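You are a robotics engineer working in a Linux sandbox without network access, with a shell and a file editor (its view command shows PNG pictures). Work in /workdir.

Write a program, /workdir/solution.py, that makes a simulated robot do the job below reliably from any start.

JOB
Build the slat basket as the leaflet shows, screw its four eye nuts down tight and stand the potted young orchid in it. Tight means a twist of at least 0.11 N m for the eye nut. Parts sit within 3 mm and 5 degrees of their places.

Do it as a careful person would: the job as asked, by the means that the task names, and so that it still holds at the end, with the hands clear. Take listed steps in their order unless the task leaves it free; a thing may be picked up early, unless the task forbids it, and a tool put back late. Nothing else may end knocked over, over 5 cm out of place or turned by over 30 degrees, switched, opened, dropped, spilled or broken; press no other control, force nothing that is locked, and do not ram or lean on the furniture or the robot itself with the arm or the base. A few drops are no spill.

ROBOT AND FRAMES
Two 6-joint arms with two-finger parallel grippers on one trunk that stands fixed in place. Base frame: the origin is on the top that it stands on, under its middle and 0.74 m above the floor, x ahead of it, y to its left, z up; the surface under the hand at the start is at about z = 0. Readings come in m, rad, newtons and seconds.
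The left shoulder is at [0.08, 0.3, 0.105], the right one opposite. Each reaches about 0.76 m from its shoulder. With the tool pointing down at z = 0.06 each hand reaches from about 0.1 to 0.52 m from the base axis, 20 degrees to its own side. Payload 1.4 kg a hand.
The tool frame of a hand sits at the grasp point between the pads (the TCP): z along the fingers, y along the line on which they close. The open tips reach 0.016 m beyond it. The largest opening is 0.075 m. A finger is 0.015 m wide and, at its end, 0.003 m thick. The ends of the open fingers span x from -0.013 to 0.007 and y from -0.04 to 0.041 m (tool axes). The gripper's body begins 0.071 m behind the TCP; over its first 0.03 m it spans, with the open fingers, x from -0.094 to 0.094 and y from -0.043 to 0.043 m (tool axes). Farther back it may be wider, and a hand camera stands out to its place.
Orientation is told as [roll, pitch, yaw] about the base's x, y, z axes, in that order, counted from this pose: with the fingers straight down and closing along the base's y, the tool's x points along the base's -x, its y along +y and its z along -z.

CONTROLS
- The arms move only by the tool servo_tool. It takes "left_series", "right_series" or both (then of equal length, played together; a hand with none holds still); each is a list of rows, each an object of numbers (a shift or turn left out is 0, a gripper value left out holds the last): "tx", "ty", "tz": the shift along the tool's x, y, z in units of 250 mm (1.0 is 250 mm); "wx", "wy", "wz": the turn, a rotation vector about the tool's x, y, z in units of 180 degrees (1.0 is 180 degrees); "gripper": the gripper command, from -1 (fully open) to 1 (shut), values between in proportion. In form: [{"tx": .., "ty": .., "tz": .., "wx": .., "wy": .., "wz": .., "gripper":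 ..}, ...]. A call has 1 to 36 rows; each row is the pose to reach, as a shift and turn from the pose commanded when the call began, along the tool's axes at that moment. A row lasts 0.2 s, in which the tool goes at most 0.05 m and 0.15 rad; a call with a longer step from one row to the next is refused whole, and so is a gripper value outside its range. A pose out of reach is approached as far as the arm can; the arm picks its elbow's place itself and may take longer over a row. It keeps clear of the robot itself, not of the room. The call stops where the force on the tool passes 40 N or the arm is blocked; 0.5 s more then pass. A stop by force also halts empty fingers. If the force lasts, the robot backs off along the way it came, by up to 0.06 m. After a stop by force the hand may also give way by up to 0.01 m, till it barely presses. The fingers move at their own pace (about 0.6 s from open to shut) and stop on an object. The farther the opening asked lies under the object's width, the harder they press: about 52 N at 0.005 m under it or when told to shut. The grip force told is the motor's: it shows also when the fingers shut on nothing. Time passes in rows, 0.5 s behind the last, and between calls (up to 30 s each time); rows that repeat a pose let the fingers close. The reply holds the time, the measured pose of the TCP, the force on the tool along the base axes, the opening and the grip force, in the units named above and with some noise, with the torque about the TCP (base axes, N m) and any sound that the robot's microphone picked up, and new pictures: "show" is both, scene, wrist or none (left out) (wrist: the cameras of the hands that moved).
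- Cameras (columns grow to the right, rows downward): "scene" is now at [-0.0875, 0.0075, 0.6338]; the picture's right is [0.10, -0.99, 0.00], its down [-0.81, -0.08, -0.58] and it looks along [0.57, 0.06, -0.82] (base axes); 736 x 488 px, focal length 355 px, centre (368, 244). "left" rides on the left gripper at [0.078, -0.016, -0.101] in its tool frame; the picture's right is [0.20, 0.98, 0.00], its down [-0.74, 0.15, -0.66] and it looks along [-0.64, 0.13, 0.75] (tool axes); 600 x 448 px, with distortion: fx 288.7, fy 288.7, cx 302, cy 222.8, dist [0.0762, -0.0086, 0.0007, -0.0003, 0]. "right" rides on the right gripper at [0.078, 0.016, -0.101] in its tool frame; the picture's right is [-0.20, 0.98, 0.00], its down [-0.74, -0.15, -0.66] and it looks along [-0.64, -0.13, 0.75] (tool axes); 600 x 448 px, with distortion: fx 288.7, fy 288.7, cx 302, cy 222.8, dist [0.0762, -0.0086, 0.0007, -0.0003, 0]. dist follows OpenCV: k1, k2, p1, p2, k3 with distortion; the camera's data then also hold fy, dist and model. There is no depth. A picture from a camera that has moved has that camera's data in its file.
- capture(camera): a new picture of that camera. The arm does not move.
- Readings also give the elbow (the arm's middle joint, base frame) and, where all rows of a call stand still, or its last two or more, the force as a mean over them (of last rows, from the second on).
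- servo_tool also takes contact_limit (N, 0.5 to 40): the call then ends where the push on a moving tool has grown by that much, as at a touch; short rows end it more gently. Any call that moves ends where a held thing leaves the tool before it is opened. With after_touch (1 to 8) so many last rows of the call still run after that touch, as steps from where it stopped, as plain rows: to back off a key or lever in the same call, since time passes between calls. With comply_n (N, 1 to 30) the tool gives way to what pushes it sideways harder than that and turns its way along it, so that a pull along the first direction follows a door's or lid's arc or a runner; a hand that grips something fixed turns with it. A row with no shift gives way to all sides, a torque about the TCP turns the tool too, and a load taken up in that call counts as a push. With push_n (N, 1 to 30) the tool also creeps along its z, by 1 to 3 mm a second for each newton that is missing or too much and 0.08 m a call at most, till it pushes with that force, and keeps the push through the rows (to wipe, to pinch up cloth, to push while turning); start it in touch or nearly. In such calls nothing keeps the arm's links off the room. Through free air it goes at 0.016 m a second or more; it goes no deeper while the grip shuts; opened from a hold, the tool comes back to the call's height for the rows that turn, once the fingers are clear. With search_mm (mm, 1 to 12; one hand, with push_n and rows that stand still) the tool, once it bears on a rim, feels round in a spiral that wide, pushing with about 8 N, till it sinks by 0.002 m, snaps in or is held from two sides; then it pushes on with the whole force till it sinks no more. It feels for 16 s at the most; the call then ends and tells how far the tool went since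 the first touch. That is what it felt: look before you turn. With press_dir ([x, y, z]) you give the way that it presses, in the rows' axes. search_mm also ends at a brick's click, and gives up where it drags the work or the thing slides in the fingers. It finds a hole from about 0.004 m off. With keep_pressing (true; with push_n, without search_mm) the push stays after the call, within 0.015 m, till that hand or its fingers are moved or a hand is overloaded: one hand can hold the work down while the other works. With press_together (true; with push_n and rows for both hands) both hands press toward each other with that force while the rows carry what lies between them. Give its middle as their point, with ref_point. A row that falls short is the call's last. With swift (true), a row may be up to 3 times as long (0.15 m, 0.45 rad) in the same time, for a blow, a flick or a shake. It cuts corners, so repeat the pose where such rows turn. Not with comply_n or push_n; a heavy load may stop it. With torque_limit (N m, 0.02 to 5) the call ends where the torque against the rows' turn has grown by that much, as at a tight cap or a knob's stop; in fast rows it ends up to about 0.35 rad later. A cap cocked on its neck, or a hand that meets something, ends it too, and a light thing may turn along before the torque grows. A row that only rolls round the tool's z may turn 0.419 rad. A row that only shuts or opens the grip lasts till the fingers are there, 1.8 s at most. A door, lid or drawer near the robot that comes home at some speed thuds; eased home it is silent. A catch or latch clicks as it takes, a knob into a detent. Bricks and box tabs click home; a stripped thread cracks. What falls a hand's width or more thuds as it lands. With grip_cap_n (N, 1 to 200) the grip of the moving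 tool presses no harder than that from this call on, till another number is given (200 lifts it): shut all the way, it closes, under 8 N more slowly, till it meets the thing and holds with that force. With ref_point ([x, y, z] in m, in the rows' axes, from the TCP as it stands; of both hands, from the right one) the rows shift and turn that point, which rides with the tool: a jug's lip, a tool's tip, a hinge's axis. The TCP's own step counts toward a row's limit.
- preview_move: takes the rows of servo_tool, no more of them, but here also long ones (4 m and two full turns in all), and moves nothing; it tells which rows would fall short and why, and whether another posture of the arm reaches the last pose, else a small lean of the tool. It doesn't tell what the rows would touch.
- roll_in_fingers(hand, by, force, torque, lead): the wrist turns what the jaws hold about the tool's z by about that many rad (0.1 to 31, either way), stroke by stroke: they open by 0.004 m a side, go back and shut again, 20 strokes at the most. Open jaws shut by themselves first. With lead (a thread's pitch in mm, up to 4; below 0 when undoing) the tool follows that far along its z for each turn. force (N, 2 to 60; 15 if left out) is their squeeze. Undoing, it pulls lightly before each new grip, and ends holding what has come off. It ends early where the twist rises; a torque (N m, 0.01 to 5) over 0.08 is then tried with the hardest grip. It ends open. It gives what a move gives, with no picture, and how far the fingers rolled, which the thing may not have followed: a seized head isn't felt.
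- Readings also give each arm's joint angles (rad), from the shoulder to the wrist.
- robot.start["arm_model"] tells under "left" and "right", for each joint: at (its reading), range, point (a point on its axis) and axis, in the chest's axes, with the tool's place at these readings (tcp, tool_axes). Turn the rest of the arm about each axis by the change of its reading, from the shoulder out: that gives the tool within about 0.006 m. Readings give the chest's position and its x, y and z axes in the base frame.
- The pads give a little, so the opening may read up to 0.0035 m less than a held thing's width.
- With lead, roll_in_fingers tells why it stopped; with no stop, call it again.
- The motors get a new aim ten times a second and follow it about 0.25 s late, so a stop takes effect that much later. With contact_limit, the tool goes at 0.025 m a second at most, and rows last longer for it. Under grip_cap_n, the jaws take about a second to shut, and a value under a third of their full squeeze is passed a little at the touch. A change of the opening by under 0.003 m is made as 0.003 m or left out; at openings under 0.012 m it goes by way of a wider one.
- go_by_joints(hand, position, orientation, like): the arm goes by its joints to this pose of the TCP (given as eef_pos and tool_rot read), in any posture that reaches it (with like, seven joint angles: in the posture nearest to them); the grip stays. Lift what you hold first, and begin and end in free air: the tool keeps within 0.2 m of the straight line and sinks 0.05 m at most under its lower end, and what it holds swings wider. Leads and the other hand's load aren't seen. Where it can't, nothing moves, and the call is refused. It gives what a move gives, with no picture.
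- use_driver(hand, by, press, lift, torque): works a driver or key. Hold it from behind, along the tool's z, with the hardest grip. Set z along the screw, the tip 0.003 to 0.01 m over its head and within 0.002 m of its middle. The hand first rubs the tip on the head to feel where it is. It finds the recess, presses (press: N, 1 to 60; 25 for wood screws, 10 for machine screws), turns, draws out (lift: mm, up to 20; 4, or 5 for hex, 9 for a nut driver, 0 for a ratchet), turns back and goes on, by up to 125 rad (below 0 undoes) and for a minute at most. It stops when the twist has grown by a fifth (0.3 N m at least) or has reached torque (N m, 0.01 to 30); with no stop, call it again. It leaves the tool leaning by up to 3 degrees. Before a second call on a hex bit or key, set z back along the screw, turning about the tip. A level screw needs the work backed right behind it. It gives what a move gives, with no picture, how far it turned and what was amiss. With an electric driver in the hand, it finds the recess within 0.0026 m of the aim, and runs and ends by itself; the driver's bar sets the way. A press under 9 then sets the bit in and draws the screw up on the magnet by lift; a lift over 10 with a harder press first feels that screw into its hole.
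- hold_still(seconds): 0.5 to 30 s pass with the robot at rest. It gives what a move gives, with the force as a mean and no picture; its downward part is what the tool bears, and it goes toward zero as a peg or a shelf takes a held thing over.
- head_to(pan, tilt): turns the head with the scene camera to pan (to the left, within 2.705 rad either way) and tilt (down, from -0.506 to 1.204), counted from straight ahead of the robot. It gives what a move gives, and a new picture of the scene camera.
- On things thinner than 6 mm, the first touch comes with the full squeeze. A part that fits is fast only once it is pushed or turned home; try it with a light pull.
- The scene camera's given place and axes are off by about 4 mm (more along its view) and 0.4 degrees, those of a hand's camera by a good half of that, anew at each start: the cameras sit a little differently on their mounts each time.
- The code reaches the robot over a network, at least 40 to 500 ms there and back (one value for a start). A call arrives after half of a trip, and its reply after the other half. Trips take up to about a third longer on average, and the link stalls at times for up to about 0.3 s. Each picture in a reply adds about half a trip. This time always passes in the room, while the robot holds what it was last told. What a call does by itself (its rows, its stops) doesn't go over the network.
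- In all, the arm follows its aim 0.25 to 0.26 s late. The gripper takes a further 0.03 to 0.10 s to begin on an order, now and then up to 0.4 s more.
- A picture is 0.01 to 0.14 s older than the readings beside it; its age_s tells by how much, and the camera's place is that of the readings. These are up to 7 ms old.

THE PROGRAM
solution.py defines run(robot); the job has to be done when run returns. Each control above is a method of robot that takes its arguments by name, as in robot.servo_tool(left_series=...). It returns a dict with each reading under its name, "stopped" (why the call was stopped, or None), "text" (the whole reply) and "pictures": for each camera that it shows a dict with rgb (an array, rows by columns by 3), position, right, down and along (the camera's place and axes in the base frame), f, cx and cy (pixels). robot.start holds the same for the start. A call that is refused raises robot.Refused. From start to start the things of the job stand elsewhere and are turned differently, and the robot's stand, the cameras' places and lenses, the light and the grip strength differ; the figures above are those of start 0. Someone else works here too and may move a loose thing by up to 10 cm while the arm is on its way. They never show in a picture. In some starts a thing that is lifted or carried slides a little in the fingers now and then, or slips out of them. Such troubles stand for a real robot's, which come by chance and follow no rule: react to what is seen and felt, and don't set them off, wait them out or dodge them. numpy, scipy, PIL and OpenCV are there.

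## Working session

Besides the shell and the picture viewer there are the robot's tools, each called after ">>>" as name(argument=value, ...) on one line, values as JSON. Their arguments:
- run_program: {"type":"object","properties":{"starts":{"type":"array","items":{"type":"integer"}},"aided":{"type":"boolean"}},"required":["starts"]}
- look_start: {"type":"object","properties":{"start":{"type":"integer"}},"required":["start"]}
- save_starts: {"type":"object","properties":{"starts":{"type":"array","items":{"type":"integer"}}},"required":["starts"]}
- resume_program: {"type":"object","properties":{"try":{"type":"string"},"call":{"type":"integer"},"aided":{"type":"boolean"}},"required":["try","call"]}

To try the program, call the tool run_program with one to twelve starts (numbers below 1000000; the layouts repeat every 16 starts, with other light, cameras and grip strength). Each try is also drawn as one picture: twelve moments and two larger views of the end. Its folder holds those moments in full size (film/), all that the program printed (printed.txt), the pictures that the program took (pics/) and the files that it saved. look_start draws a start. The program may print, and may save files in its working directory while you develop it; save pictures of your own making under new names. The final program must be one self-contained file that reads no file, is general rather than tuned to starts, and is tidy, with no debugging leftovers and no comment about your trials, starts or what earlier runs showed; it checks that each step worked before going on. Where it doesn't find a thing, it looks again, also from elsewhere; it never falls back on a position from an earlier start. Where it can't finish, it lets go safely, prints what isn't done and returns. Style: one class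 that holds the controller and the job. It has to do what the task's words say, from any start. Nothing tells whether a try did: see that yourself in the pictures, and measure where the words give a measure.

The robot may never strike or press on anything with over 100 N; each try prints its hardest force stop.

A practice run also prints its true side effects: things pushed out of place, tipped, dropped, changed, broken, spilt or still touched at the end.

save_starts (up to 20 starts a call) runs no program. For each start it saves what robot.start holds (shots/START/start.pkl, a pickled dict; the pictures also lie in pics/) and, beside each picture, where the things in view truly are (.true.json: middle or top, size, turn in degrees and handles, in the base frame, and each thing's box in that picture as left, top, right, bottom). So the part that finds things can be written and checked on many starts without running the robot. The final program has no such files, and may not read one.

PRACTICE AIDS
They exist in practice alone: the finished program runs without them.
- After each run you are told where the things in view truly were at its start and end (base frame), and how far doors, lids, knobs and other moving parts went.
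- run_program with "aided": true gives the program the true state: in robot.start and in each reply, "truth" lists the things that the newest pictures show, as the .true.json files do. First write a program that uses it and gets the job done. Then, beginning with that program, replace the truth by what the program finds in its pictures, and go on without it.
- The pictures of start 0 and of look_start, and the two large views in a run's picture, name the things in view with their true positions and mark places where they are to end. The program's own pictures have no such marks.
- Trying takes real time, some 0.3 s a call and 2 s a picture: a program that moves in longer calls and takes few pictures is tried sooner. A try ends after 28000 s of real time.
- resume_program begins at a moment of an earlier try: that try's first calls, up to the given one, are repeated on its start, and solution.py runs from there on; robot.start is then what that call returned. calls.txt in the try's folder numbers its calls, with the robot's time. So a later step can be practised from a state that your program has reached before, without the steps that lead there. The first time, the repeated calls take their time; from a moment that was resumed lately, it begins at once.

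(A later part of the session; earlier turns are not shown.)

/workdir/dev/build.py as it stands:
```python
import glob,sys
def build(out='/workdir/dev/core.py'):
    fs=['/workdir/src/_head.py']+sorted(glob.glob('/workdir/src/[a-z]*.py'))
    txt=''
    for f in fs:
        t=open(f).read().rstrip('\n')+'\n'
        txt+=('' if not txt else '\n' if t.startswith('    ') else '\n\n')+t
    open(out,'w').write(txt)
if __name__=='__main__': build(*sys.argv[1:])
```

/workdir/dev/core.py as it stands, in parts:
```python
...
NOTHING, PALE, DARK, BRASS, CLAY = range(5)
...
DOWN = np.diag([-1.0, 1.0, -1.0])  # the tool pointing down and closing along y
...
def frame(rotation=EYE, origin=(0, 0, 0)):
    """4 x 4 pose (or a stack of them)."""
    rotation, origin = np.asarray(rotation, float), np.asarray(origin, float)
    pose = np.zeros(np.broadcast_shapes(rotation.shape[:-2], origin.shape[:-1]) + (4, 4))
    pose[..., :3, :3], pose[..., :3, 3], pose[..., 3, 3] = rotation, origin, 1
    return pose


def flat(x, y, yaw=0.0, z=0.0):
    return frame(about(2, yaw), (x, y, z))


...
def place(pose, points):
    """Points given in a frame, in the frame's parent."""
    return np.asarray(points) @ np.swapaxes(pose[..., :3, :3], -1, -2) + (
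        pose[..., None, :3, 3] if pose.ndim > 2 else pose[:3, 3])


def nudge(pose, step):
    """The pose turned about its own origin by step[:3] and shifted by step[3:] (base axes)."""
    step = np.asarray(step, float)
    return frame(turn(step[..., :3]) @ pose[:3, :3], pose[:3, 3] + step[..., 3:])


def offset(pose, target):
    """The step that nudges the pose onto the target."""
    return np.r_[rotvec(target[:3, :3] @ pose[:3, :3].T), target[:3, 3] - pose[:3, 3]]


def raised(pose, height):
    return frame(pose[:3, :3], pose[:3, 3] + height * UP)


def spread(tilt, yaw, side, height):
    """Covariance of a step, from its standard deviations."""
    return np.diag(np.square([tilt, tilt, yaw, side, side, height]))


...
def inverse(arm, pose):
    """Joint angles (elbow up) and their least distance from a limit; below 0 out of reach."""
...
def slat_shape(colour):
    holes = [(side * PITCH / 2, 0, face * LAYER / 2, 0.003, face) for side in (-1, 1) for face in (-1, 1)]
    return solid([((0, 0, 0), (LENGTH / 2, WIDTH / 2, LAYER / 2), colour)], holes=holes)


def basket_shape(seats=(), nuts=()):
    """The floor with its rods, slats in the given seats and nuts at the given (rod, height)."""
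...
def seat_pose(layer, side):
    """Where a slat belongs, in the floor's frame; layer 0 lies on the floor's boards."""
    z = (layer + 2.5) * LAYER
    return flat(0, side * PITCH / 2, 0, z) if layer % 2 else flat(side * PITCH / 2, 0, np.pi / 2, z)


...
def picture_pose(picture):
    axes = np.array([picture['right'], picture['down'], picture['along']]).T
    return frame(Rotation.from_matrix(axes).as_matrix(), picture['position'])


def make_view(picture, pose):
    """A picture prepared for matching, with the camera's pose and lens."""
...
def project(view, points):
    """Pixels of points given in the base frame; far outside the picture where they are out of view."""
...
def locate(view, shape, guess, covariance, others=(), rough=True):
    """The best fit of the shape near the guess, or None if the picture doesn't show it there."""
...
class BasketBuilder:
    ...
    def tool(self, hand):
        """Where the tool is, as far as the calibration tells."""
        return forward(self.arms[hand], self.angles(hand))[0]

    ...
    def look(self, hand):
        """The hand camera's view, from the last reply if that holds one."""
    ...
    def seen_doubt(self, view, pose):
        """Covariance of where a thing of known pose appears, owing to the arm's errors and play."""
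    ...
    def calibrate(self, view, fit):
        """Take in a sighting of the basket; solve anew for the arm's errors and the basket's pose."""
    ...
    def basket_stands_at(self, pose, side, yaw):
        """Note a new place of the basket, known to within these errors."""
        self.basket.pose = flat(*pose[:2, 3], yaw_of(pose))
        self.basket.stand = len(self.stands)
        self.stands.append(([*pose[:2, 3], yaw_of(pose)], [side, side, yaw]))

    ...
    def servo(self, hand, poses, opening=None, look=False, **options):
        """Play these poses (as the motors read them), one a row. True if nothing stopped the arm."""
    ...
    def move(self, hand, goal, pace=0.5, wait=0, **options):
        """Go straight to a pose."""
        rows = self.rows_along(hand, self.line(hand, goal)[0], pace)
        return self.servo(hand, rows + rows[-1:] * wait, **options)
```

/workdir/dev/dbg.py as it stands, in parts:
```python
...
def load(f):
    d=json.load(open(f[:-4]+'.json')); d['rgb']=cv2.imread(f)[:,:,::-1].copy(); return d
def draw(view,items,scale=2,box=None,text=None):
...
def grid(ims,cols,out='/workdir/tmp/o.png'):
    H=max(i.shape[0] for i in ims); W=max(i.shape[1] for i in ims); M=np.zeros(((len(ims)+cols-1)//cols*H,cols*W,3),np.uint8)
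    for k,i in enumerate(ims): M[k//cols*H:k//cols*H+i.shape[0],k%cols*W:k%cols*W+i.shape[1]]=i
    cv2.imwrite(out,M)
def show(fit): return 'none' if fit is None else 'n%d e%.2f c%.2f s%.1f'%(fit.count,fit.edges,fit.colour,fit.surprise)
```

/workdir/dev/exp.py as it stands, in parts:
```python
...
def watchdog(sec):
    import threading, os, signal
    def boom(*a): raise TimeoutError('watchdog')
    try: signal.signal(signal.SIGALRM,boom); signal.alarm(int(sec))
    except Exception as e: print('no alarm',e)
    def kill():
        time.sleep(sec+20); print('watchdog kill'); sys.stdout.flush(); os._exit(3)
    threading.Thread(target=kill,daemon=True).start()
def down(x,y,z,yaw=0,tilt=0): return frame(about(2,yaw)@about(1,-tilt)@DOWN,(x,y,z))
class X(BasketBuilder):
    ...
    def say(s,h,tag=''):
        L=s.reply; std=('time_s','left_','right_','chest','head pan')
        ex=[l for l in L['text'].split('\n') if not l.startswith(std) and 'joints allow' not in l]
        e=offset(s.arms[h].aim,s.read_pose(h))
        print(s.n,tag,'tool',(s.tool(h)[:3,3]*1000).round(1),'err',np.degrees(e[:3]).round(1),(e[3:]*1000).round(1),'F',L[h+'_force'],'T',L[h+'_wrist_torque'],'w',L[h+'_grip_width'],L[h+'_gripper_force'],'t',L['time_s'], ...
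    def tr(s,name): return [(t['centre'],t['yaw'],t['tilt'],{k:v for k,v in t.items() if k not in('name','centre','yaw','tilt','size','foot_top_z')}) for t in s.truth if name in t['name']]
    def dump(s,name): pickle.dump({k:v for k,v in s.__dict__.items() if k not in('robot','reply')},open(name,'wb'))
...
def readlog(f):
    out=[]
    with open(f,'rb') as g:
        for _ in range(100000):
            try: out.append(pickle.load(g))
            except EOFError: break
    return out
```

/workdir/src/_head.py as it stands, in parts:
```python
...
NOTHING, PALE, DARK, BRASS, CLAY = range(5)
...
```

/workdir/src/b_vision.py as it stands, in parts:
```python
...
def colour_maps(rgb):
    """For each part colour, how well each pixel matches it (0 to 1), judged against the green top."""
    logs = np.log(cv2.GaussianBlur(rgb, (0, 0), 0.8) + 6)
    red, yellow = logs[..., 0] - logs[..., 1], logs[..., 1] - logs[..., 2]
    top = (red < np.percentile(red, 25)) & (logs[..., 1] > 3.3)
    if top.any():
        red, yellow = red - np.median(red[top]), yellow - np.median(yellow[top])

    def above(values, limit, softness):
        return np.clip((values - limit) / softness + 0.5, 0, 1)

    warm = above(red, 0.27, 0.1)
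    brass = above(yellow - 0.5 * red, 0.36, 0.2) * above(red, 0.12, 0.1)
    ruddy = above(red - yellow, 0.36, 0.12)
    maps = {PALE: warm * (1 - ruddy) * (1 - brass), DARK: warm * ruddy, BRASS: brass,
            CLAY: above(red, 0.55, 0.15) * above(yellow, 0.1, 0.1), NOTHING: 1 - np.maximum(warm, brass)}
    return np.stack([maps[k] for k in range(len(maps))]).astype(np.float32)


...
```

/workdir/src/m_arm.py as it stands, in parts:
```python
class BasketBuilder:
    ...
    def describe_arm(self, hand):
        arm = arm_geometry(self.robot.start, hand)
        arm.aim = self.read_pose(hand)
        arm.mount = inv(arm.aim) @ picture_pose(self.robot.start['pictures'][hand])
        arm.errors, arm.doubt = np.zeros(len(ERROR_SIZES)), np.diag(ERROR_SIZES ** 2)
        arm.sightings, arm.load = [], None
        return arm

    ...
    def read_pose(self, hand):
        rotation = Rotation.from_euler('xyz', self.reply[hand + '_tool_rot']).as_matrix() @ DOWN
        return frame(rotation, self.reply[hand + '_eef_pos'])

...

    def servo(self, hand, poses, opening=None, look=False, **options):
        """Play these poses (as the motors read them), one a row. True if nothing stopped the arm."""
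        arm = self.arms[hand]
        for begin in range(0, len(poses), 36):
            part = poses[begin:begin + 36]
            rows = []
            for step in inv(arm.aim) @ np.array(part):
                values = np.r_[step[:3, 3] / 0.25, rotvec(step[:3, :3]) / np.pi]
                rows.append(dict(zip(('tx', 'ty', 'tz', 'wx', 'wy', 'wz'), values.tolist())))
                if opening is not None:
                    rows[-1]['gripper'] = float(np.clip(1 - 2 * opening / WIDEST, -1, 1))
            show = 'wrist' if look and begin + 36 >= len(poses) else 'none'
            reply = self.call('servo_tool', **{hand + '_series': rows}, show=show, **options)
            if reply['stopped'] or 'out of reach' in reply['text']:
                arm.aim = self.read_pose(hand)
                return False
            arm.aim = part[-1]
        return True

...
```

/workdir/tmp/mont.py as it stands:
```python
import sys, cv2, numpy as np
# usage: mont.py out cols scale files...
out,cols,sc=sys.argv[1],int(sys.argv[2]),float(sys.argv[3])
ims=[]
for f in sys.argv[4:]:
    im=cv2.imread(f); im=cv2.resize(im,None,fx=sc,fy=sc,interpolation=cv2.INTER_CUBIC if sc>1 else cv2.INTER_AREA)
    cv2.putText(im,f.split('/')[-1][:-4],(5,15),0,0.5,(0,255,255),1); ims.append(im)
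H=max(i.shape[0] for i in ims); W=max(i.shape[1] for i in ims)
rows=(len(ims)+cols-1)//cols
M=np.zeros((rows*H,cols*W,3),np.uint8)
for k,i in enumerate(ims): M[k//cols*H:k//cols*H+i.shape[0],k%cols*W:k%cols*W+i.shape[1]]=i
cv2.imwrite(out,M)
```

>>> run_program(starts=[9], aided=true)

```text
start 9: the program ran to its end; ended at 81 s after 59 calls; force stops 0; side effects: none; picture: runs/005_start9/film.png
truly, at the start (base frame, m): slat basket floor middle [0.318, 0.162, 0.049], turned -86.0 degrees; dark slat middle [0.222, 0.396, 0.008], turned -9.0 degrees; dark slat middle [0.222, 0.302, 0.008], turned 159.0 degrees; pale slat middle [0.315, -0.005, 0.008], turned -56.0 degrees; pale slat middle [0.163, 0.153, 0.008], turned 17.0 degrees; dark slat middle [0.463, 0.366, 0.008], turned 82.0 degrees; dark slat middle [0.236, 0.49, 0.008], turned 13.0 degrees; pale slat middle [0.372, 0.312, 0.008], turned -123.0 degrees; pale slat middle [0.14, -0.033, 0.008], turned 156.0 degrees; potted young orchid middle [0.366, -0.266, 0.06], turned -27.0 degrees; eye nut middle [0.455, 0.134, 0.006], turned 154.0 degrees; eye nut middle [0.177, 0.229, 0.006], turned -105.0 degrees; eye nut middle [0.431, -0.125, 0.006], turned -80.0 degrees; eye nut middle [0.172, 0.04, 0.006], turned -5.0 degrees; slat basket leaflet middle [0.597, 0.113, 0.133], turned -91.0 degrees; blue mister middle [0.403, 0.562, 0.042], turned -90.0 degrees
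truly, at the end (base frame, m): slat basket floor middle [0.318, 0.162, 0.049], turned -86.0 degrees; dark slat middle [0.222, 0.396, 0.008], turned -9.0 degrees; dark slat middle [0.222, 0.302, 0.008], turned 159.0 degrees; pale slat middle [0.315, -0.005, 0.008], turned -56.0 degrees; pale slat middle [0.163, 0.153, 0.008], turned 17.0 degrees; dark slat middle [0.463, 0.366, 0.008], turned 82.0 degrees; dark slat middle [0.236, 0.49, 0.008], turned 13.0 degrees; pale slat middle [0.372, 0.312, 0.008], turned -123.0 degrees; pale slat middle [0.14, -0.033, 0.008], turned 156.0 degrees; potted young orchid middle [0.366, -0.266, 0.06], turned -27.0 degrees; eye nut middle [0.455, 0.134, 0.006], turned 154.0 degrees; eye nut middle [0.177, 0.229, 0.006], turned -105.0 degrees; eye nut middle [0.431, -0.125, 0.006], turned -80.0 degrees; eye nut middle [0.172, 0.04, 0.006], turned -5.0 degrees; slat basket leaflet middle [0.597, 0.113, 0.133], turned -91.0 degrees; white blanking plug middle [0.247, 0.562, 0.021], turned -90.0 degrees
n301 e0.97 c0.76 s6.5
[ 0.      0.0091 -0.0031 -0.0016 -0.      0.0007]
[-0.8  -0.07 -0.3  -0.77  1.91 -0.9   0.74  0.39  0.99 -0.08] [-0.0002  0.0042 -0.0005 -0.0023  0.0012 -0.0008] [0.3222 0.1631]
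6  tool [300.5 171.2 139.3] err [ 0.  -0.1 -0.2] [ 0.2 -0.2 -0.7] F [0.8, -0.7, -0.1] T [0.0, 0.03, -0.06] w 0.0751 0.1 t 17.8 
n325 e0.97 c0.87 s0.5
[ 0.0011  0.0009  0.0044  0.0003 -0.0002  0.0002]
[-0.84 -0.13 -0.11 -0.91  1.89 -0.81  1.06  0.54  0.99 -0.12] [-0.0005  0.0039 -0.0007 -0.0023  0.0014 -0.0013] [0.322 0.163]
7  tool [336.2 153.9 130.2] err [-0.1 -0.2  0.1] [0.5 1.4 0.2] F [-1.5, 0.1, -1.5] T [-0.02, 0.0, 0.04] w 0.0751 0.0 t 20.3 
n420 e0.95 c0.79 s0.8
[-0.0003  0.0029 -0.001  -0.0005 -0.     -0.0001]
[-0.85 -0.1  -0.17 -0.91  1.91 -0.75  0.71  0.65  1.12 -0.12] [-0.0008  0.0036 -0.0007 -0.0023  0.0014 -0.0012] [0.3222 0.1629]
[0.57 0.24 0.36 0.24 0.11 0.3  1.17 1.44 1.46 0.45] [0.0018 0.0017 0.0038 0.0005 0.0006 0.001 ]
8  tool [319.3 163.2 125. ] err [ 0.1 -0.2  0.1] [ 1.3  1.2 -0.1] F [-1.1, 0.4, 0.3] T [0.0, 0.03, 0.0] w 0.0751 0.0 t 22.6 
0 0.5:(-0.8 -0.1 -0.5) 1.0:(-0.8 -0.2 -0.5) 1.5:(-0.8 -0.2 -0.5) 2.0:(-0.1 -0.5 -0.2) 1.5:(-0.1 -0.5 -0.2) 1.0:(-0.2 -1.0 -0.1) 0.5:(-0.2 -1.0 -0.1) 0.0:(-0.8 -1.5 -0.2) -0.5:(-2.1 -1.1 -0.1) -1.0:(-2.2 -1.1 -0.1) -1.5:(-2.0 -1.4 0.4) -2.0:(-2.4 -1.0 -0.3) -1.5:(-2.5 -1.0 -0.3) -1.0:(-2.2 -0.8 -0.8) -0.5:(-2.1 -0.8 -0.9) 0.0:(-2.1 -0.8 -0.9)
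1 0.5:(-1.9 -0.3 -0.5) 1.0:(-2.0 -0.1 -0.7) 1.5:(-2.0 -0.1 -0.7) 2.0:(-2.1 0.6 -0.1) 1.5:(-2.1 0.6 -0.1) 1.0:(-1.4 0.7 -0.1) 0.5:(-1.1 0.0 0.1) 0.0:(-0.7 -1.0 0.1) -0.5:(-0.7 -1.0 0.1) -1.0:(-0.4 -1.4 0.1) -1.5:(-0.9 -2.3 -0.2) -2.0:(-1.5 -2.9 -0.4) -1.5:(-1.3 -2.6 -0.4) -1.0:(-1.2 -2.0 -0.4) -0.5:(-1.2 -2.0 -0.4) 0.0:(-1.0 -1.5 -0.1)
2 0.5:(-1.5 -1.8 0.3) 1.0:(-1.9 -1.7 0.9) 1.5:(-1.0 -1.3 1.9) 2.0:(-1.0 -1.3 1.9) 1.5:(-1.8 -1.4 1.2) 1.0:(-1.8 -1.2 1.3) 0.5:(-1.8 -1.2 1.3) 0.0:(-1.0 -0.9 0.9) -0.5:(-1.5 -0.9 0.3) -1.0:(-1.7 -1.5 -0.2) -1.5:(-1.0 -1.2 -1.4) -2.0:(-1.3 -1.2 -1.9) -1.5:(-1.3 -1.2 -2.0) -1.0:(-1.3 -1.6 -1.9) -0.5:(-1.4 -1.6 -1.2) 0.0:(0.1 -2.1 -0.5)
57 hold tool [318.9 161.2 124. ] err [ 0.1 -0.2  0.1] [ 0.9 -0.8 -1.1] F [-0.1, -0.6, -0.4] T [-0.02, -0.02, -0.01] w 0.0751 0.0 t 76.9 
58 hold tool [318.5 161.5 124. ] err [ 0.1 -0.2  0.1] [ 0.5 -0.5 -1.1] F [0.2, -1.0, -0.1] T [0.0, 0.04, 0.01] w 0.0751 0.0 t 78.8 
59 hold tool [318.5 161.5 124. ] err [ 0.1 -0.2  0.1] [ 0.5 -0.5 -1.1] F [0.7, -0.3, 0.3] T [0.01, -0.01, -0.02] w 0.0751 0.0 t 80.6 
calls 59
```

```bash
cd /workdir
cat >> dev/exp.py <<'E'
def quickcal(s,h):
    arm=s.arms[h]; t=[t for t in s.robot.start['truth'] if 'floor' in t['name']][0]
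    if s.basket.pose is None: s.basket_stands_at(flat(*t['centre'][:2],np.radians(t['yaw'])),0.002,0.02)
    B=s.basket.pose; bs=basket_shape(); az=np.arctan2(*(B[:2,3]-arm.base[:2])[::-1])
    for yaw,tilt,back,z in[(0,0.2,-0.03,0.16),(1.2,0.0,-0.02,0.14),(0,0.6,0.02,0.15),(-1.2,0.0,-0.02,0.14),(0,0,-0.02,0.14)]:
        g=down(B[0,3]-back*np.cos(az+yaw),B[1,3]-back*np.sin(az+yaw),z,az+yaw,tilt)
        if inverse(arm,g)[1]<0.03: continue
        s.move(h,g,pace=1,look=True,opening=0.075)
        v=s.look(h); fit=locate(v,bs,s.basket.pose,s.seen_doubt(v,B)+spread(0,0.02,0.004,0))
        if fit: s.calibrate(v,fit)
def best(arm,poses): return max(poses,key=lambda g:inverse(arm,g)[1]-0.1*abs(inverse(arm,g)[0][5]))
def pr(tag,e): print('   ',tag,np.degrees(e[:3]).round(2),(e[3:]*1000).round(2))
def pickslat(s,h,t):
    arm=s.arms[h]; sh=slat_shape(DARK if 'dark' in t['name'] else PALE); S=flat(*t['centre'][:2],np.radians(t['yaw']),0.0075)
    rel=frame(DOWN,(0.002,0,0.0115))
    S=max([S,S@flat(0,0,np.pi)],key=lambda S:-abs(inverse(arm,S@rel)[0][5]))
    s.move(h,raised(S@rel,0.125),pace=1,opening=0.04)
    for z in(0.04,):
        s.move(h,raised(S@rel,z),pace=0.7,look=True); v=s.look(h)
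        fit=locate(v,sh,S,s.seen_doubt(v,S)+spread(0.002,0.03,0.004,0.001)); print(show(fit)); pr('slat',offset(S,fit.pose)); S=fit.pose
    s.move(h,S@rel,pace=0.3,wait=1); s.say(h,'down')
    s.servo(h,[arm.aim]*4,opening=0); s.say(h,'shut')
    held=inv(s.tool(h))@S
    s.move(h,raised(S@rel,0.11),pace=0.6,look=True); s.say(h,'up'); v=s.look(h)
    fit=locate(v,sh,v.tool@held,spread(0.03,0.03,0.002,0.002),rough=False); print(show(fit)); held=inv(v.tool)@fit.pose; pr('held',offset(inv(rel),held))
    cv2.imwrite('held%d.png'%s.n,draw(v,[(sh,fit.pose)]))
    return sh,held
def placeslat(s,h,sh,held,layer,side,err=(0,0,0)):
    arm=s.arms[h]; B=s.basket.pose; bs=basket_shape(s.basket.seats)
    seat=max([seat_pose(layer,side),seat_pose(layer,side)@flat(0,0,np.pi)],key=lambda S:-abs(inverse(arm,B@S@inv(held))[0][5]))
    over=lambda z: flat(*err)@frame(seat[:3,:3],(*seat[:2,3],z+0.0075))
    s.move(h,B@over(0.112)@inv(held),pace=1)
    for k in range(2):
        s.move(h,B@over(0.101)@inv(held),pace=0.3,look=True,wait=1); s.say(h,'over'); v=s.look(h)
        f=locate(v,sh,v.tool@held,spread(0.01,0.01,0.001,0.001),rough=False); pr('held '+show(f),offset(v.tool@held,f.pose)); held=inv(v.tool)@f.pose
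        g=locate(v,bs,B,s.seen_doubt(v,B)+spread(0,0.005,0.001,0),others=[(sh,f.pose)],rough=False); pr('basket '+show(g),offset(B,g.pose)); B=g.pose
        print('    holes off',(place(inv(B)@f.pose,[[-0.052,0,-0.0075],[0.052,0,-0.0075]])-place(seat,[[-0.052,0,0],[0.052,0,0]])*[1,1,0]).round(4).ravel()*1000)
    cv2.imwrite('over%d.png'%s.n,draw(v,[(sh,f.pose),(bs,B)]))
    ok=s.move(h,B@over(0.088)@inv(held),pace=0.05,contact_limit=8); s.say(h,'on')
    ok=s.move(h,B@over(seat[2,3]-0.0075+0.002)@inv(held),pace=0.2,contact_limit=10,look=True); s.say(h,'down')
    s.servo(h,[arm.aim]*3,opening=0.03); s.say(h,'open')
    s.move(h,B@over(0.115)@inv(held),pace=0.6,look=True); s.say(h,'up'); print(s.tr('floor'),[t for t in s.tr(' slat') if t[0][2]>0.02])
    s.basket.seats.append((layer,side))
E
cat > solution.py <<'E'
import sys; sys.path.insert(0,'/workdir/dev')
from exp import *
def run(robot):
    watchdog(500)
    s=X(robot); h='left'; arm=s.arms[h]; quickcal(s,h)
    T=robot.start['truth']
    def near(x,y): return min(T,key=lambda t:np.hypot(t['centre'][0]-x,t['centre'][1]-y))
    for xy,layer,side,err in[((0.463,0.366),0,1,(0,0,0)),((0.236,0.49),0,-1,(0.001,0,0)),((0.372,0.312),1,1,(0,0.0015,0)),((0.315,0),1,-1,(0.002,0,0))]:
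        sh,held=pickslat(s,h,near(*xy)); placeslat(s,h,sh,held,layer,side,err); s.dump('state%d.pkl'%s.n)
E
```

```text
(no output)
```

>>> run_program(starts=[9], aided=true)

```text
start 9: the program crashed; ended at 27 s after 10 calls; force stops 0; side effects: slat is still touched; picture: runs/006_start9/film.png
truly, at the start (base frame, m): slat basket floor middle [0.318, 0.162, 0.049], turned -86.0 degrees; dark slat middle [0.222, 0.396, 0.008], turned -9.0 degrees; dark slat middle [0.222, 0.302, 0.008], turned 159.0 degrees; pale slat middle [0.315, -0.005, 0.008], turned -56.0 degrees; pale slat middle [0.163, 0.153, 0.008], turned 17.0 degrees; dark slat middle [0.463, 0.366, 0.008], turned 82.0 degrees; dark slat middle [0.236, 0.49, 0.008], turned 13.0 degrees; pale slat middle [0.372, 0.312, 0.008], turned -123.0 degrees; pale slat middle [0.14, -0.033, 0.008], turned 156.0 degrees; potted young orchid middle [0.366, -0.266, 0.06], turned -27.0 degrees; eye nut middle [0.455, 0.134, 0.006], turned 154.0 degrees; eye nut middle [0.177, 0.229, 0.006], turned -105.0 degrees; eye nut middle [0.431, -0.125, 0.006], turned -80.0 degrees; eye nut middle [0.172, 0.04, 0.006], turned -5.0 degrees; slat basket leaflet middle [0.597, 0.113, 0.133], turned -91.0 degrees; blue mister middle [0.403, 0.562, 0.042], turned -90.0 degrees
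truly, at the end (base frame, m): slat basket floor middle [0.318, 0.162, 0.049], turned -86.0 degrees; dark slat middle [0.222, 0.396, 0.008], turned -9.0 degrees; dark slat middle [0.222, 0.302, 0.008], turned 159.0 degrees; pale slat middle [0.315, -0.005, 0.008], turned -56.0 degrees; pale slat middle [0.163, 0.153, 0.008], turned 17.0 degrees; dark slat middle [0.459, 0.366, 0.114], turned 83.0 degrees; dark slat middle [0.236, 0.49, 0.008], turned 13.0 degrees; pale slat middle [0.372, 0.312, 0.008], turned -123.0 degrees; pale slat middle [0.14, -0.033, 0.008], turned 156.0 degrees; potted young orchid middle [0.366, -0.266, 0.06], turned -27.0 degrees; eye nut middle [0.455, 0.134, 0.006], turned 154.0 degrees; eye nut middle [0.177, 0.229, 0.006], turned -105.0 degrees; eye nut middle [0.431, -0.125, 0.006], turned -80.0 degrees; eye nut middle [0.172, 0.04, 0.006], turned -5.0 degrees; red dripper middle [0.299, 0.562, 0.027], turned -90.0 degrees; outlet block middle [0.325, 0.59, 0.009], turned -90.0 degrees
n59 e1.00 c0.59 s0.8
    slat [-0.04 -0.04 -0.18] [ 3.59 -0.04  0.33]
8 down tool [464.5 364.9  20.6] err [-0.1  0.2  0.3] [-2.3 -3.1  1.3] F [-0.3, -0.1, 0.1] T [-0.01, -0.01, 0.02] w 0.04 0.1 t 23.2 
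9 shut tool [464.6 364.5  20.2] err [-0.1  0.1  0.2] [-2.2 -3.5  0.9] F [0.5, 0.2, 2.1] T [0.12, -0.01, 0.03] w 0.0151 52.7 t 25.1 
10 up tool [462.7 365.6 126.3] err [-0.2 -0.2  0.4] [-4.1 -2.4 -3. ] F [-2.5, 0.0, -1.2] T [-0.04, -0.03, -0.04] w 0.0151 53.1 t 27.1 
none
Traceback (most recent call last):
  File "solution.py", line 9, in run
    sh,held=pickslat(s,h,near(*xy)); placeslat(s,h,sh,held,layer,side,err); s.dump('state%d.pkl'%s.n)
            ~~~~~~~~^^^^^^^^^^^^^^^
  File "/workdir/dev/exp.py", line 60, in pickslat
    fit=locate(v,sh,v.tool@held,spread(0.03,0.03,0.002,0.002),rough=False); print(show(fit)); held=inv(v.tool)@fit.pose; pr('held',offset(inv(rel),held))
                                                                                                               ^^^^^^^^
AttributeError: 'NoneType' object has no attribute 'pose'
```

```bash
cd /workdir; R=$(ls -d runs/*|tail -1); echo $R; ls $R; cut -c1-260 $R/printed.txt
```

```text
runs/006_start9
calls.txt
film
film.png
log.pkl
pics
printed.txt
solution.py
n59 e1.00 c0.59 s0.8
    slat [-0.04 -0.04 -0.18] [ 3.59 -0.04  0.33]
8 down tool [464.5 364.9  20.6] err [-0.1  0.2  0.3] [-2.3 -3.1  1.3] F [-0.3, -0.1, 0.1] T [-0.01, -0.01, 0.02] w 0.04 0.1 t 23.2 
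9 shut tool [464.6 364.5  20.2] err [-0.1  0.1  0.2] [-2.2 -3.5  0.9] F [0.5, 0.2, 2.1] T [0.12, -0.01, 0.03] w 0.0151 52.7 t 25.1 
10 up tool [462.7 365.6 126.3] err [-0.2 -0.2  0.4] [-4.1 -2.4 -3. ] F [-2.5, 0.0, -1.2] T [-0.04, -0.03, -0.04] w 0.0151 53.1 t 27.1 
none
Traceback (most recent call last):
  File "solution.py", line 9, in run
    sh,held=pickslat(s,h,near(*xy)); placeslat(s,h,sh,held,layer,side,err); s.dump('state%d.pkl'%s.n)
            ~~~~~~~~^^^^^^^^^^^^^^^
  File "/workdir/dev/exp.py", line 60, in pickslat
    fit=locate(v,sh,v.tool@held,spread(0.03,0.03,0.002,0.002),rough=False); print(show(fit)); held=inv(v.tool)@fit.pose; pr('held',offset(inv(rel),held))
                                                                                                               ^^^^^^^^
AttributeError: 'NoneType' object has no attribute 'pose'
```

```bash
cd /workdir; python3 - <<'E'
import sys; sys.path.insert(0,'dev')
from exp import *
L=readlog('runs/006_start9/log.pkl')
for n,c,kw,r in L: print(n,r['time_s'],r['left_eef_pos'],r['left_joint angles'],r['stopped'],[k for k in r if k.count(' ')>2 and 'allow' not in k])
E
ls runs/006_start9/pics | tail -5; P=runs/006_start9/pics; python3 tmp/mont.py tmp/o.png 2 1.3 $(ls $P/*_left.png | tail -2)
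```

```text
1 1.5 [0.3435, 0.1495, 0.1565] [0.487, 0.178, 0.0, 1.491, 1.272, 1.566, -0.007] None []
2 5.2 [0.3319, 0.1745, 0.137] [0.295, 0.188, 0.0, 1.574, 1.386, 1.55, 1.021] None []
3 8.8 [0.2986, 0.1707, 0.1459] [0.476, -0.372, 0.0, 2.105, 0.824, 1.543, 0.023] None []
4 12.2 [0.3105, 0.1443, 0.1389] [0.66, 0.187, 0.0, 1.562, 1.407, 1.534, -0.988] None []
5 15.5 [0.3319, 0.1525, 0.1389] [0.478, 0.332, 0.0, 1.386, 1.44, 1.543, 0.019] None []
6 19.3 [0.4309, 0.3189, 0.1425] [-0.154, 0.522, 0.0, 1.098, 1.527, 1.545, 0.859] None ['left hand out of reach, approached as far as the arm can']
7 21.2 [0.46, 0.3678, 0.0608] [-0.283, 0.618, 0.0, 1.276, 1.267, 1.538, 1.185] None []
8 23.2 [0.4617, 0.3657, 0.0219] [-0.276, 0.646, 0.0, 1.388, 1.127, 1.538, 1.19] None []
9 25.1 [0.4618, 0.3653, 0.0215] [-0.276, 0.646, 0.0, 1.389, 1.124, 1.539, 1.19] None []
10 27.1 [0.46, 0.3664, 0.1276] [-0.281, 0.625, 0.0, 1.0, 1.531, 1.534, 1.19] None []
007_left.png
010_left.json
010_left.png
014_left.json
014_left.png
```

View /workdir/tmp/o.png

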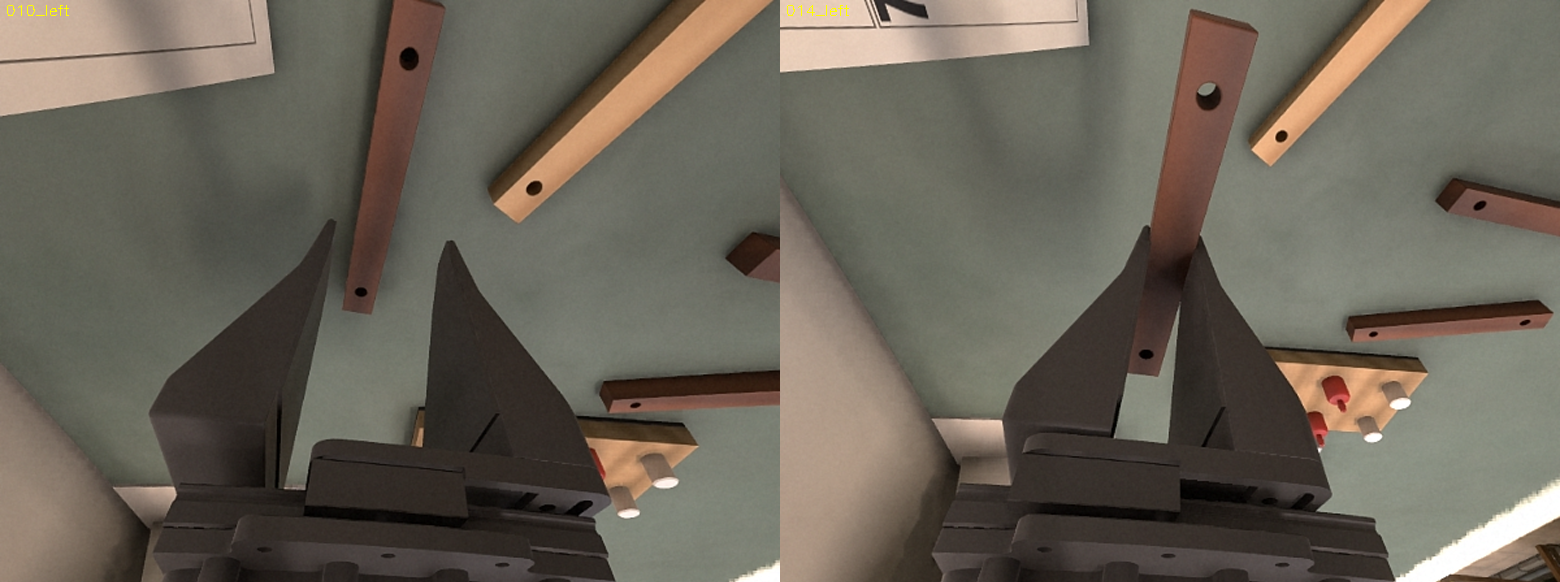

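>>> save_starts(starts=[16,17,18,19,20,21,22,23,24,25,26,27,28,29,30,31,32,33,34,35])

```text
shots/16: start.pkl, pics/000_scene.true.json, pics/000_right.true.json, pics/000_left.true.json
shots/17: start.pkl, pics/000_scene.true.json, pics/000_right.true.json, pics/000_left.true.json
shots/18: start.pkl, pics/000_scene.true.json, pics/000_right.true.json, pics/000_left.true.json
shots/19: start.pkl, pics/000_scene.true.json, pics/000_right.true.json, pics/000_left.true.json
shots/20: start.pkl, pics/000_scene.true.json, pics/000_right.true.json, pics/000_left.true.json
shots/21: start.pkl, pics/000_scene.true.json, pics/000_right.true.json, pics/000_left.true.json
shots/22: start.pkl, pics/000_scene.true.json, pics/000_right.true.json, pics/000_left.true.json
shots/23: start.pkl, pics/000_scene.true.json, pics/000_right.true.json, pics/000_left.true.json
shots/24: start.pkl, pics/000_scene.true.json, pics/000_right.true.json, pics/000_left.true.json
shots/25: start.pkl, pics/000_scene.true.json, pics/000_right.true.json, pics/000_left.true.json
shots/26: start.pkl, pics/000_scene.true.json, pics/000_right.true.json, pics/000_left.true.json
shots/27: start.pkl, pics/000_scene.true.json, pics/000_right.true.json, pics/000_left.true.json
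shots/28: start.pkl, pics/000_scene.true.json, pics/000_right.true.json, pics/000_left.true.json
shots/29: start.pkl, pics/000_scene.true.json, pics/000_right.true.json, pics/000_left.true.json
shots/30: start.pkl, pics/000_scene.true.json, pics/000_right.true.json, pics/000_left.true.json
shots/31: start.pkl, pics/000_scene.true.json, pics/000_right.true.json, pics/000_left.true.json
shots/32: start.pkl, pics/000_scene.true.json, pics/000_right.true.json, pics/000_left.true.json
shots/33: start.pkl, pics/000_scene.true.json, pics/000_right.true.json, pics/000_left.true.json
shots/34: start.pkl, pics/000_scene.true.json, pics/000_right.true.json, pics/000_left.true.json
shots/35: start.pkl, pics/000_scene.true.json, pics/000_right.true.json, pics/000_left.true.json
```

>>> save_starts(starts=[36,37,38,39,40,41,42,43,44,45,46,47,48,49,50,51,52,53,54,55])

```text
shots/36: start.pkl, pics/000_scene.true.json, pics/000_right.true.json, pics/000_left.true.json
shots/37: start.pkl, pics/000_scene.true.json, pics/000_right.true.json, pics/000_left.true.json
shots/38: start.pkl, pics/000_scene.true.json, pics/000_right.true.json, pics/000_left.true.json
shots/39: start.pkl, pics/000_scene.true.json, pics/000_right.true.json, pics/000_left.true.json
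shots/40: start.pkl, pics/000_scene.true.json, pics/000_right.true.json, pics/000_left.true.json
shots/41: start.pkl, pics/000_scene.true.json, pics/000_right.true.json, pics/000_left.true.json
shots/42: start.pkl, pics/000_scene.true.json, pics/000_right.true.json, pics/000_left.true.json
shots/43: start.pkl, pics/000_scene.true.json, pics/000_right.true.json, pics/000_left.true.json
shots/44: start.pkl, pics/000_scene.true.json, pics/000_right.true.json, pics/000_left.true.json
shots/45: start.pkl, pics/000_scene.true.json, pics/000_right.true.json, pics/000_left.true.json
shots/46: start.pkl, pics/000_scene.true.json, pics/000_right.true.json, pics/000_left.true.json
shots/47: start.pkl, pics/000_scene.true.json, pics/000_right.true.json, pics/000_left.true.json
shots/48: start.pkl, pics/000_scene.true.json, pics/000_right.true.json, pics/000_left.true.json
shots/49: start.pkl, pics/000_scene.true.json, pics/000_right.true.json, pics/000_left.true.json
shots/50: start.pkl, pics/000_scene.true.json, pics/000_right.true.json, pics/000_left.true.json
shots/51: start.pkl, pics/000_scene.true.json, pics/000_right.true.json, pics/000_left.true.json
shots/52: start.pkl, pics/000_scene.true.json, pics/000_right.true.json, pics/000_left.true.json
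shots/53: start.pkl, pics/000_scene.true.json, pics/000_right.true.json, pics/000_left.true.json
shots/54: start.pkl, pics/000_scene.true.json, pics/000_right.true.json, pics/000_left.true.json
shots/55: start.pkl, pics/000_scene.true.json, pics/000_right.true.json, pics/000_left.true.json
```

```bash
cd /workdir; cat > tmp/col.py <<'E'
import sys; sys.path.insert(0,'dev')
from dbg import *
S=300; im=np.full((3*S+200,3*S+500,3),255,np.uint8); ims=[]; stats={}
def dot(r,y,c): cv2.circle(im,(int(300+r*700),int(850-y*450)),2,c,-1)
for s in range(56):
    d=load(f'shots/{s}/pics/000_scene.png'); th=json.load(open(f'shots/{s}/pics/000_scene.true.json'))['things']
    v=make_view(d,picture_pose(d)); logs=np.log(cv2.GaussianBlur(v.rgb,(0,0),0.8)+6); red,yel=logs[...,0]-logs[...,1],logs[...,1]-logs[...,2]
    top=(red<np.percentile(red,25))&(logs[...,1]>3.3); r0,y0=np.median(red[top]),np.median(yel[top]); red-=r0; yel-=y0
    if s>=16: ims.append(cv2.resize(d['rgb'][:,:,::-1],None,fx=0.33,fy=0.33,interpolation=cv2.INTER_AREA))
    for t in th:
        if 'box' not in t: continue
        x0,y0_,x1,y1=t['box']; R=red[y0_:y1,x0:x1].ravel(); Y=yel[y0_:y1,x0:x1].ravel(); G=logs[y0_:y1,x0:x1,1].ravel()
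        if len(R)<20: continue
        n=t['name']; col={'pale slat':(0,160,255),'dark slat':(0,0,120),'eye nut':(0,180,0),'potted young orchid':(255,0,255)}.get(n)
        if col is None: continue
        k=np.argsort(-(Y if n=='eye nut' else R))[:max(5,len(R)//(5 if n!='dark slat' and n!='pale slat' else 7))]
        dot(np.median(R[k]),np.median(Y[k]),col)
        dot(np.percentile(R,15),np.percentile(Y,30),(120,120,120))
        stats.setdefault(n,[]).append((np.median(R[k]),np.median(Y[k]),np.median(G[k])-np.median(G[np.argsort(R)[:len(R)//3]])))
    u=project(v,np.array([[0.75,-0.2,0.25]]))[0].astype(int)
    if 0<u[1]<488: dot(red[u[1],u[0]],yel[u[1],u[0]],(255,100,0))
    stats.setdefault('table',[]).append((r0,y0,0))
for k in range(-1,8): cv2.putText(im,'%.1f'%(k*0.2),(int(300+k*140),1080),0,0.5,(0,0,0)); cv2.putText(im,'%.1f'%(k*0.2),(5,int(850-k*90)),0,0.5,(0,0,0))
for n,v in stats.items(): print(n,np.percentile(v,[3,10,50,90,97],axis=0).T.round(2).tolist())
cv2.imwrite('tmp/o2.png',cv2.resize(im,None,fx=0.7,fy=0.7,interpolation=cv2.INTER_AREA)); grid(ims,7)
E
python3 tmp/col.py
```

```text
dark slat [[0.32, 0.41, 0.45, 0.52, 0.54], [0.04, 0.07, 0.11, 0.22, 0.26], [-1.06, -0.95, -0.54, -0.29, 0.01]]
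pale slat [[0.28, 0.29, 0.31, 0.36, 0.39], [0.07, 0.19, 0.22, 0.27, 0.31], [-0.41, -0.03, 0.27, 0.42, 0.48]]
potted young orchid [[0.48, 0.53, 0.55, 0.58, 0.6], [0.19, 0.21, 0.24, 0.27, 0.3], [-0.62, -0.48, -0.37, -0.22, -0.19]]
eye nut [[0.25, 0.27, 0.3, 0.33, 0.34], [0.44, 0.5, 0.59, 0.71, 0.77], [-0.34, -0.27, -0.11, 0.03, 0.14]]
table [[-0.18, -0.16, -0.13, -0.08, -0.07], [0.03, 0.05, 0.1, 0.14, 0.16], [0.0, 0.0, 0.0, 0.0, 0.0]]
```

View /workdir/tmp/o.png

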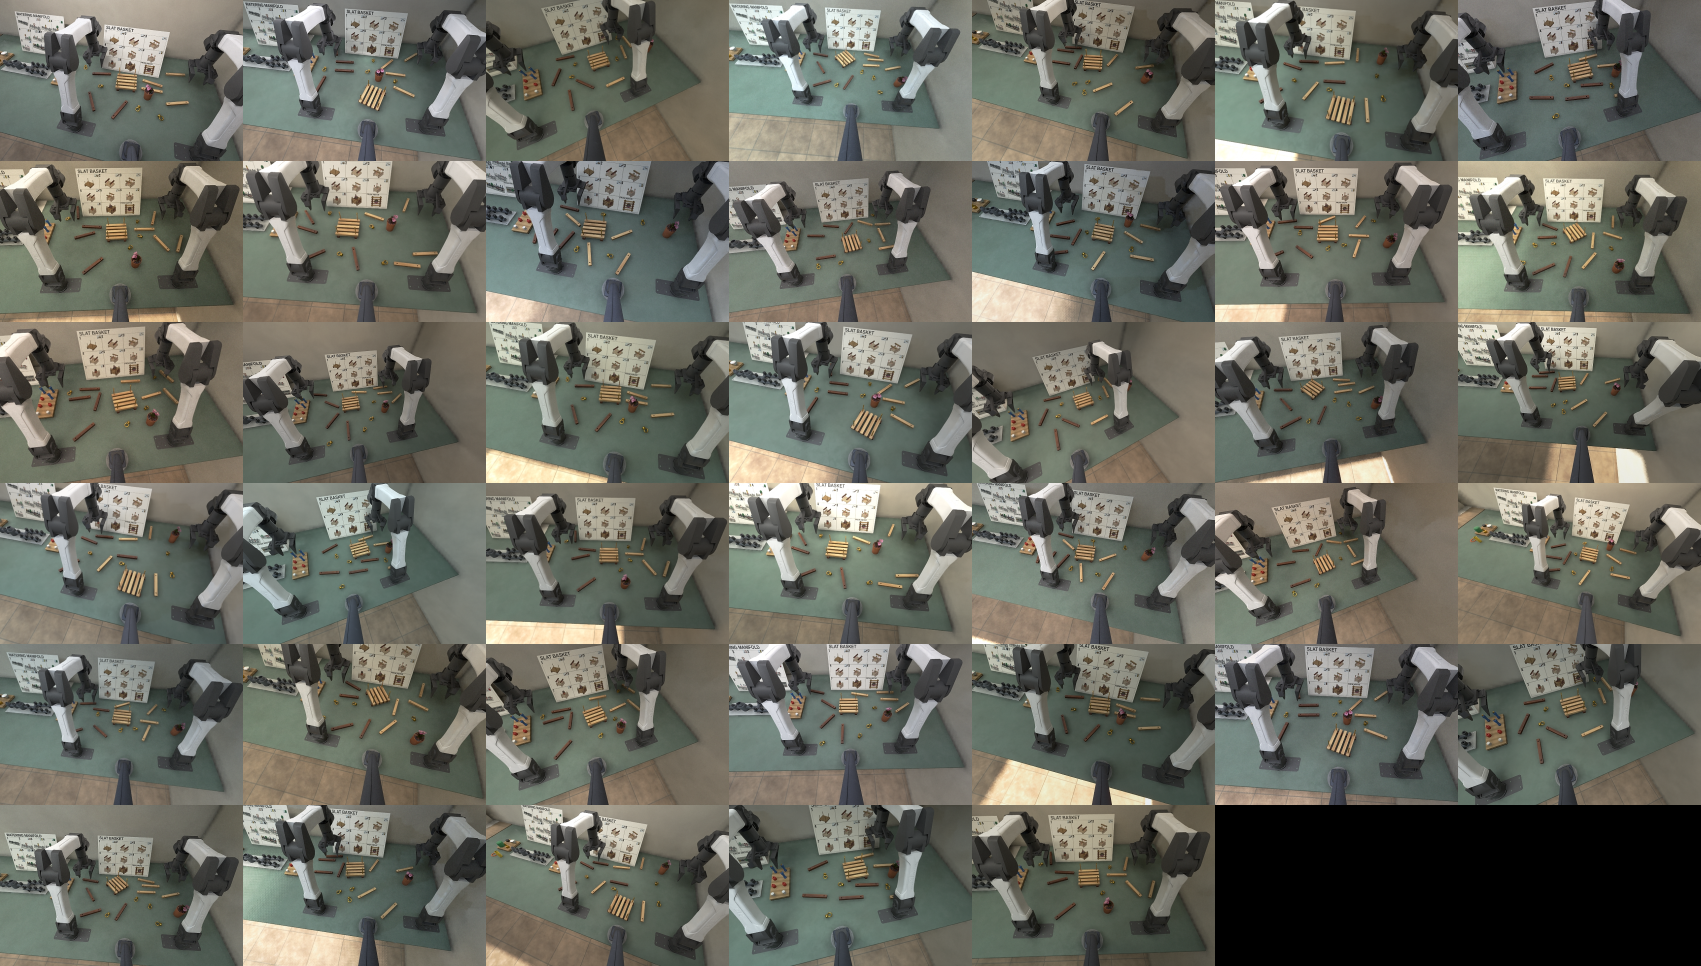

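View /workdir/tmp/o2.png

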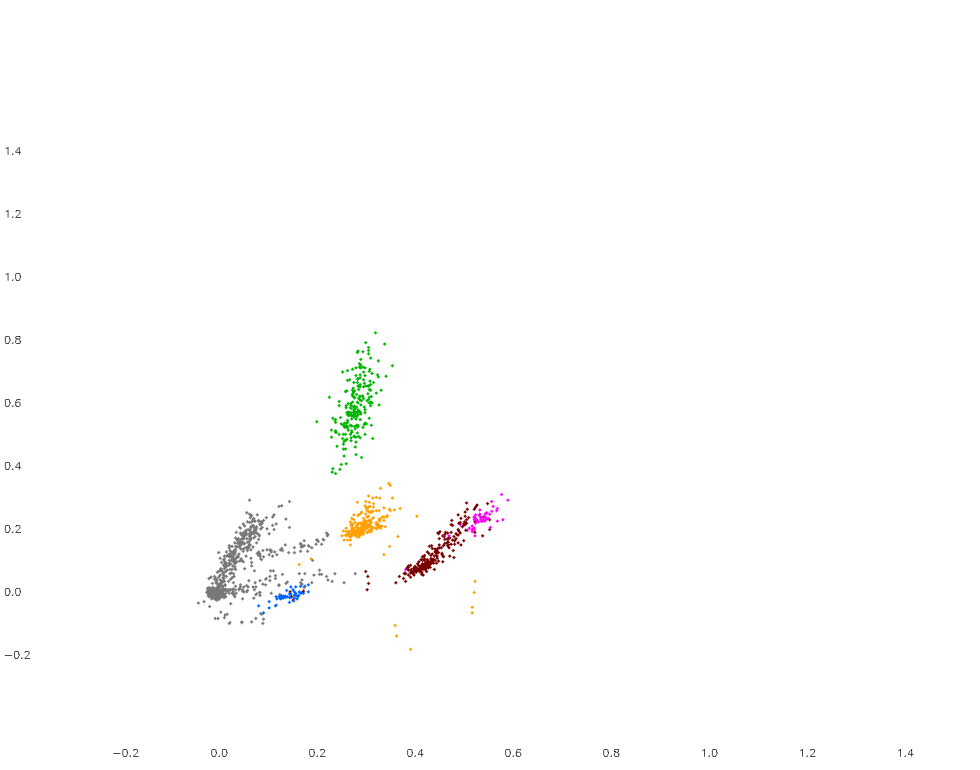

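```bash
cd /workdir
python3 - <<'E'
import re
p='/workdir/src/b_vision.py'; t=open(p).read()
a=t.index("    warm = above(red, 0.27"); b=t.index("    return np.stack([maps[k]")
t=t[:a]+'''    warm = above(red + 0.6 * yellow, 0.27, 0.1)
    brass = above(yellow - 0.5 * red, 0.25, 0.12) * above(red, 0.1, 0.1)
    ruddy = above(red - yellow, 0.21, 0.1)
    maps = {NOTHING: 1 - warm, PALE: warm * (1 - ruddy) * (1 - brass), DARK: warm * ruddy, BRASS: brass,
            CLAY: above(red, 0.42, 0.1) * above(yellow, 0.12, 0.1) * ruddy}
'''+t[b:]
open(p,'w').write(t)
p='/workdir/src/m_arm.py'; t=open(p).read()
t=t.replace("arm.sightings, arm.load = [], None","arm.sightings, arm.load, arm.rests = [], None, 1")
t=t.replace("""                arm.aim = self.read_pose(hand)
                return False
            arm.aim = part[-1]
        return True
""","""                arm.aim, arm.rests = self.read_pose(hand), 0
                return False
            arm.aim = part[-1]
        if free:
            arm.rests += 1
            arm.aim = nudge(arm.aim, offset(arm.aim, self.read_pose(hand)) / min(arm.rests, 12))
        return True
""").replace("opening=None, look=False, **options","opening=None, look=False, free=False, **options")
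open(p,'w').write(t)
p='/workdir/dev/exp.py'; t=open(p).read()
t=t.replace("pace=1,look=True,opening=0.075","pace=1,look=True,opening=0.075,free=True").replace("pace=0.7,look=True)","pace=0.7,look=True,free=True)").replace("raised(S@rel,0.125),pace=1,opening=0.04","raised(S@rel,0.105),pace=1,opening=0.04,free=True").replace("over(0.112)@inv(held),pace=1","over(0.108)@inv(held),pace=1,free=True").replace("raised(S@rel,0.11),pace=0.6,look=True","raised(S@rel,0.105),pace=0.6,look=True,free=True")
open(p,'w').write(t)
E
python3 dev/build.py
```

```text
(no output)
```

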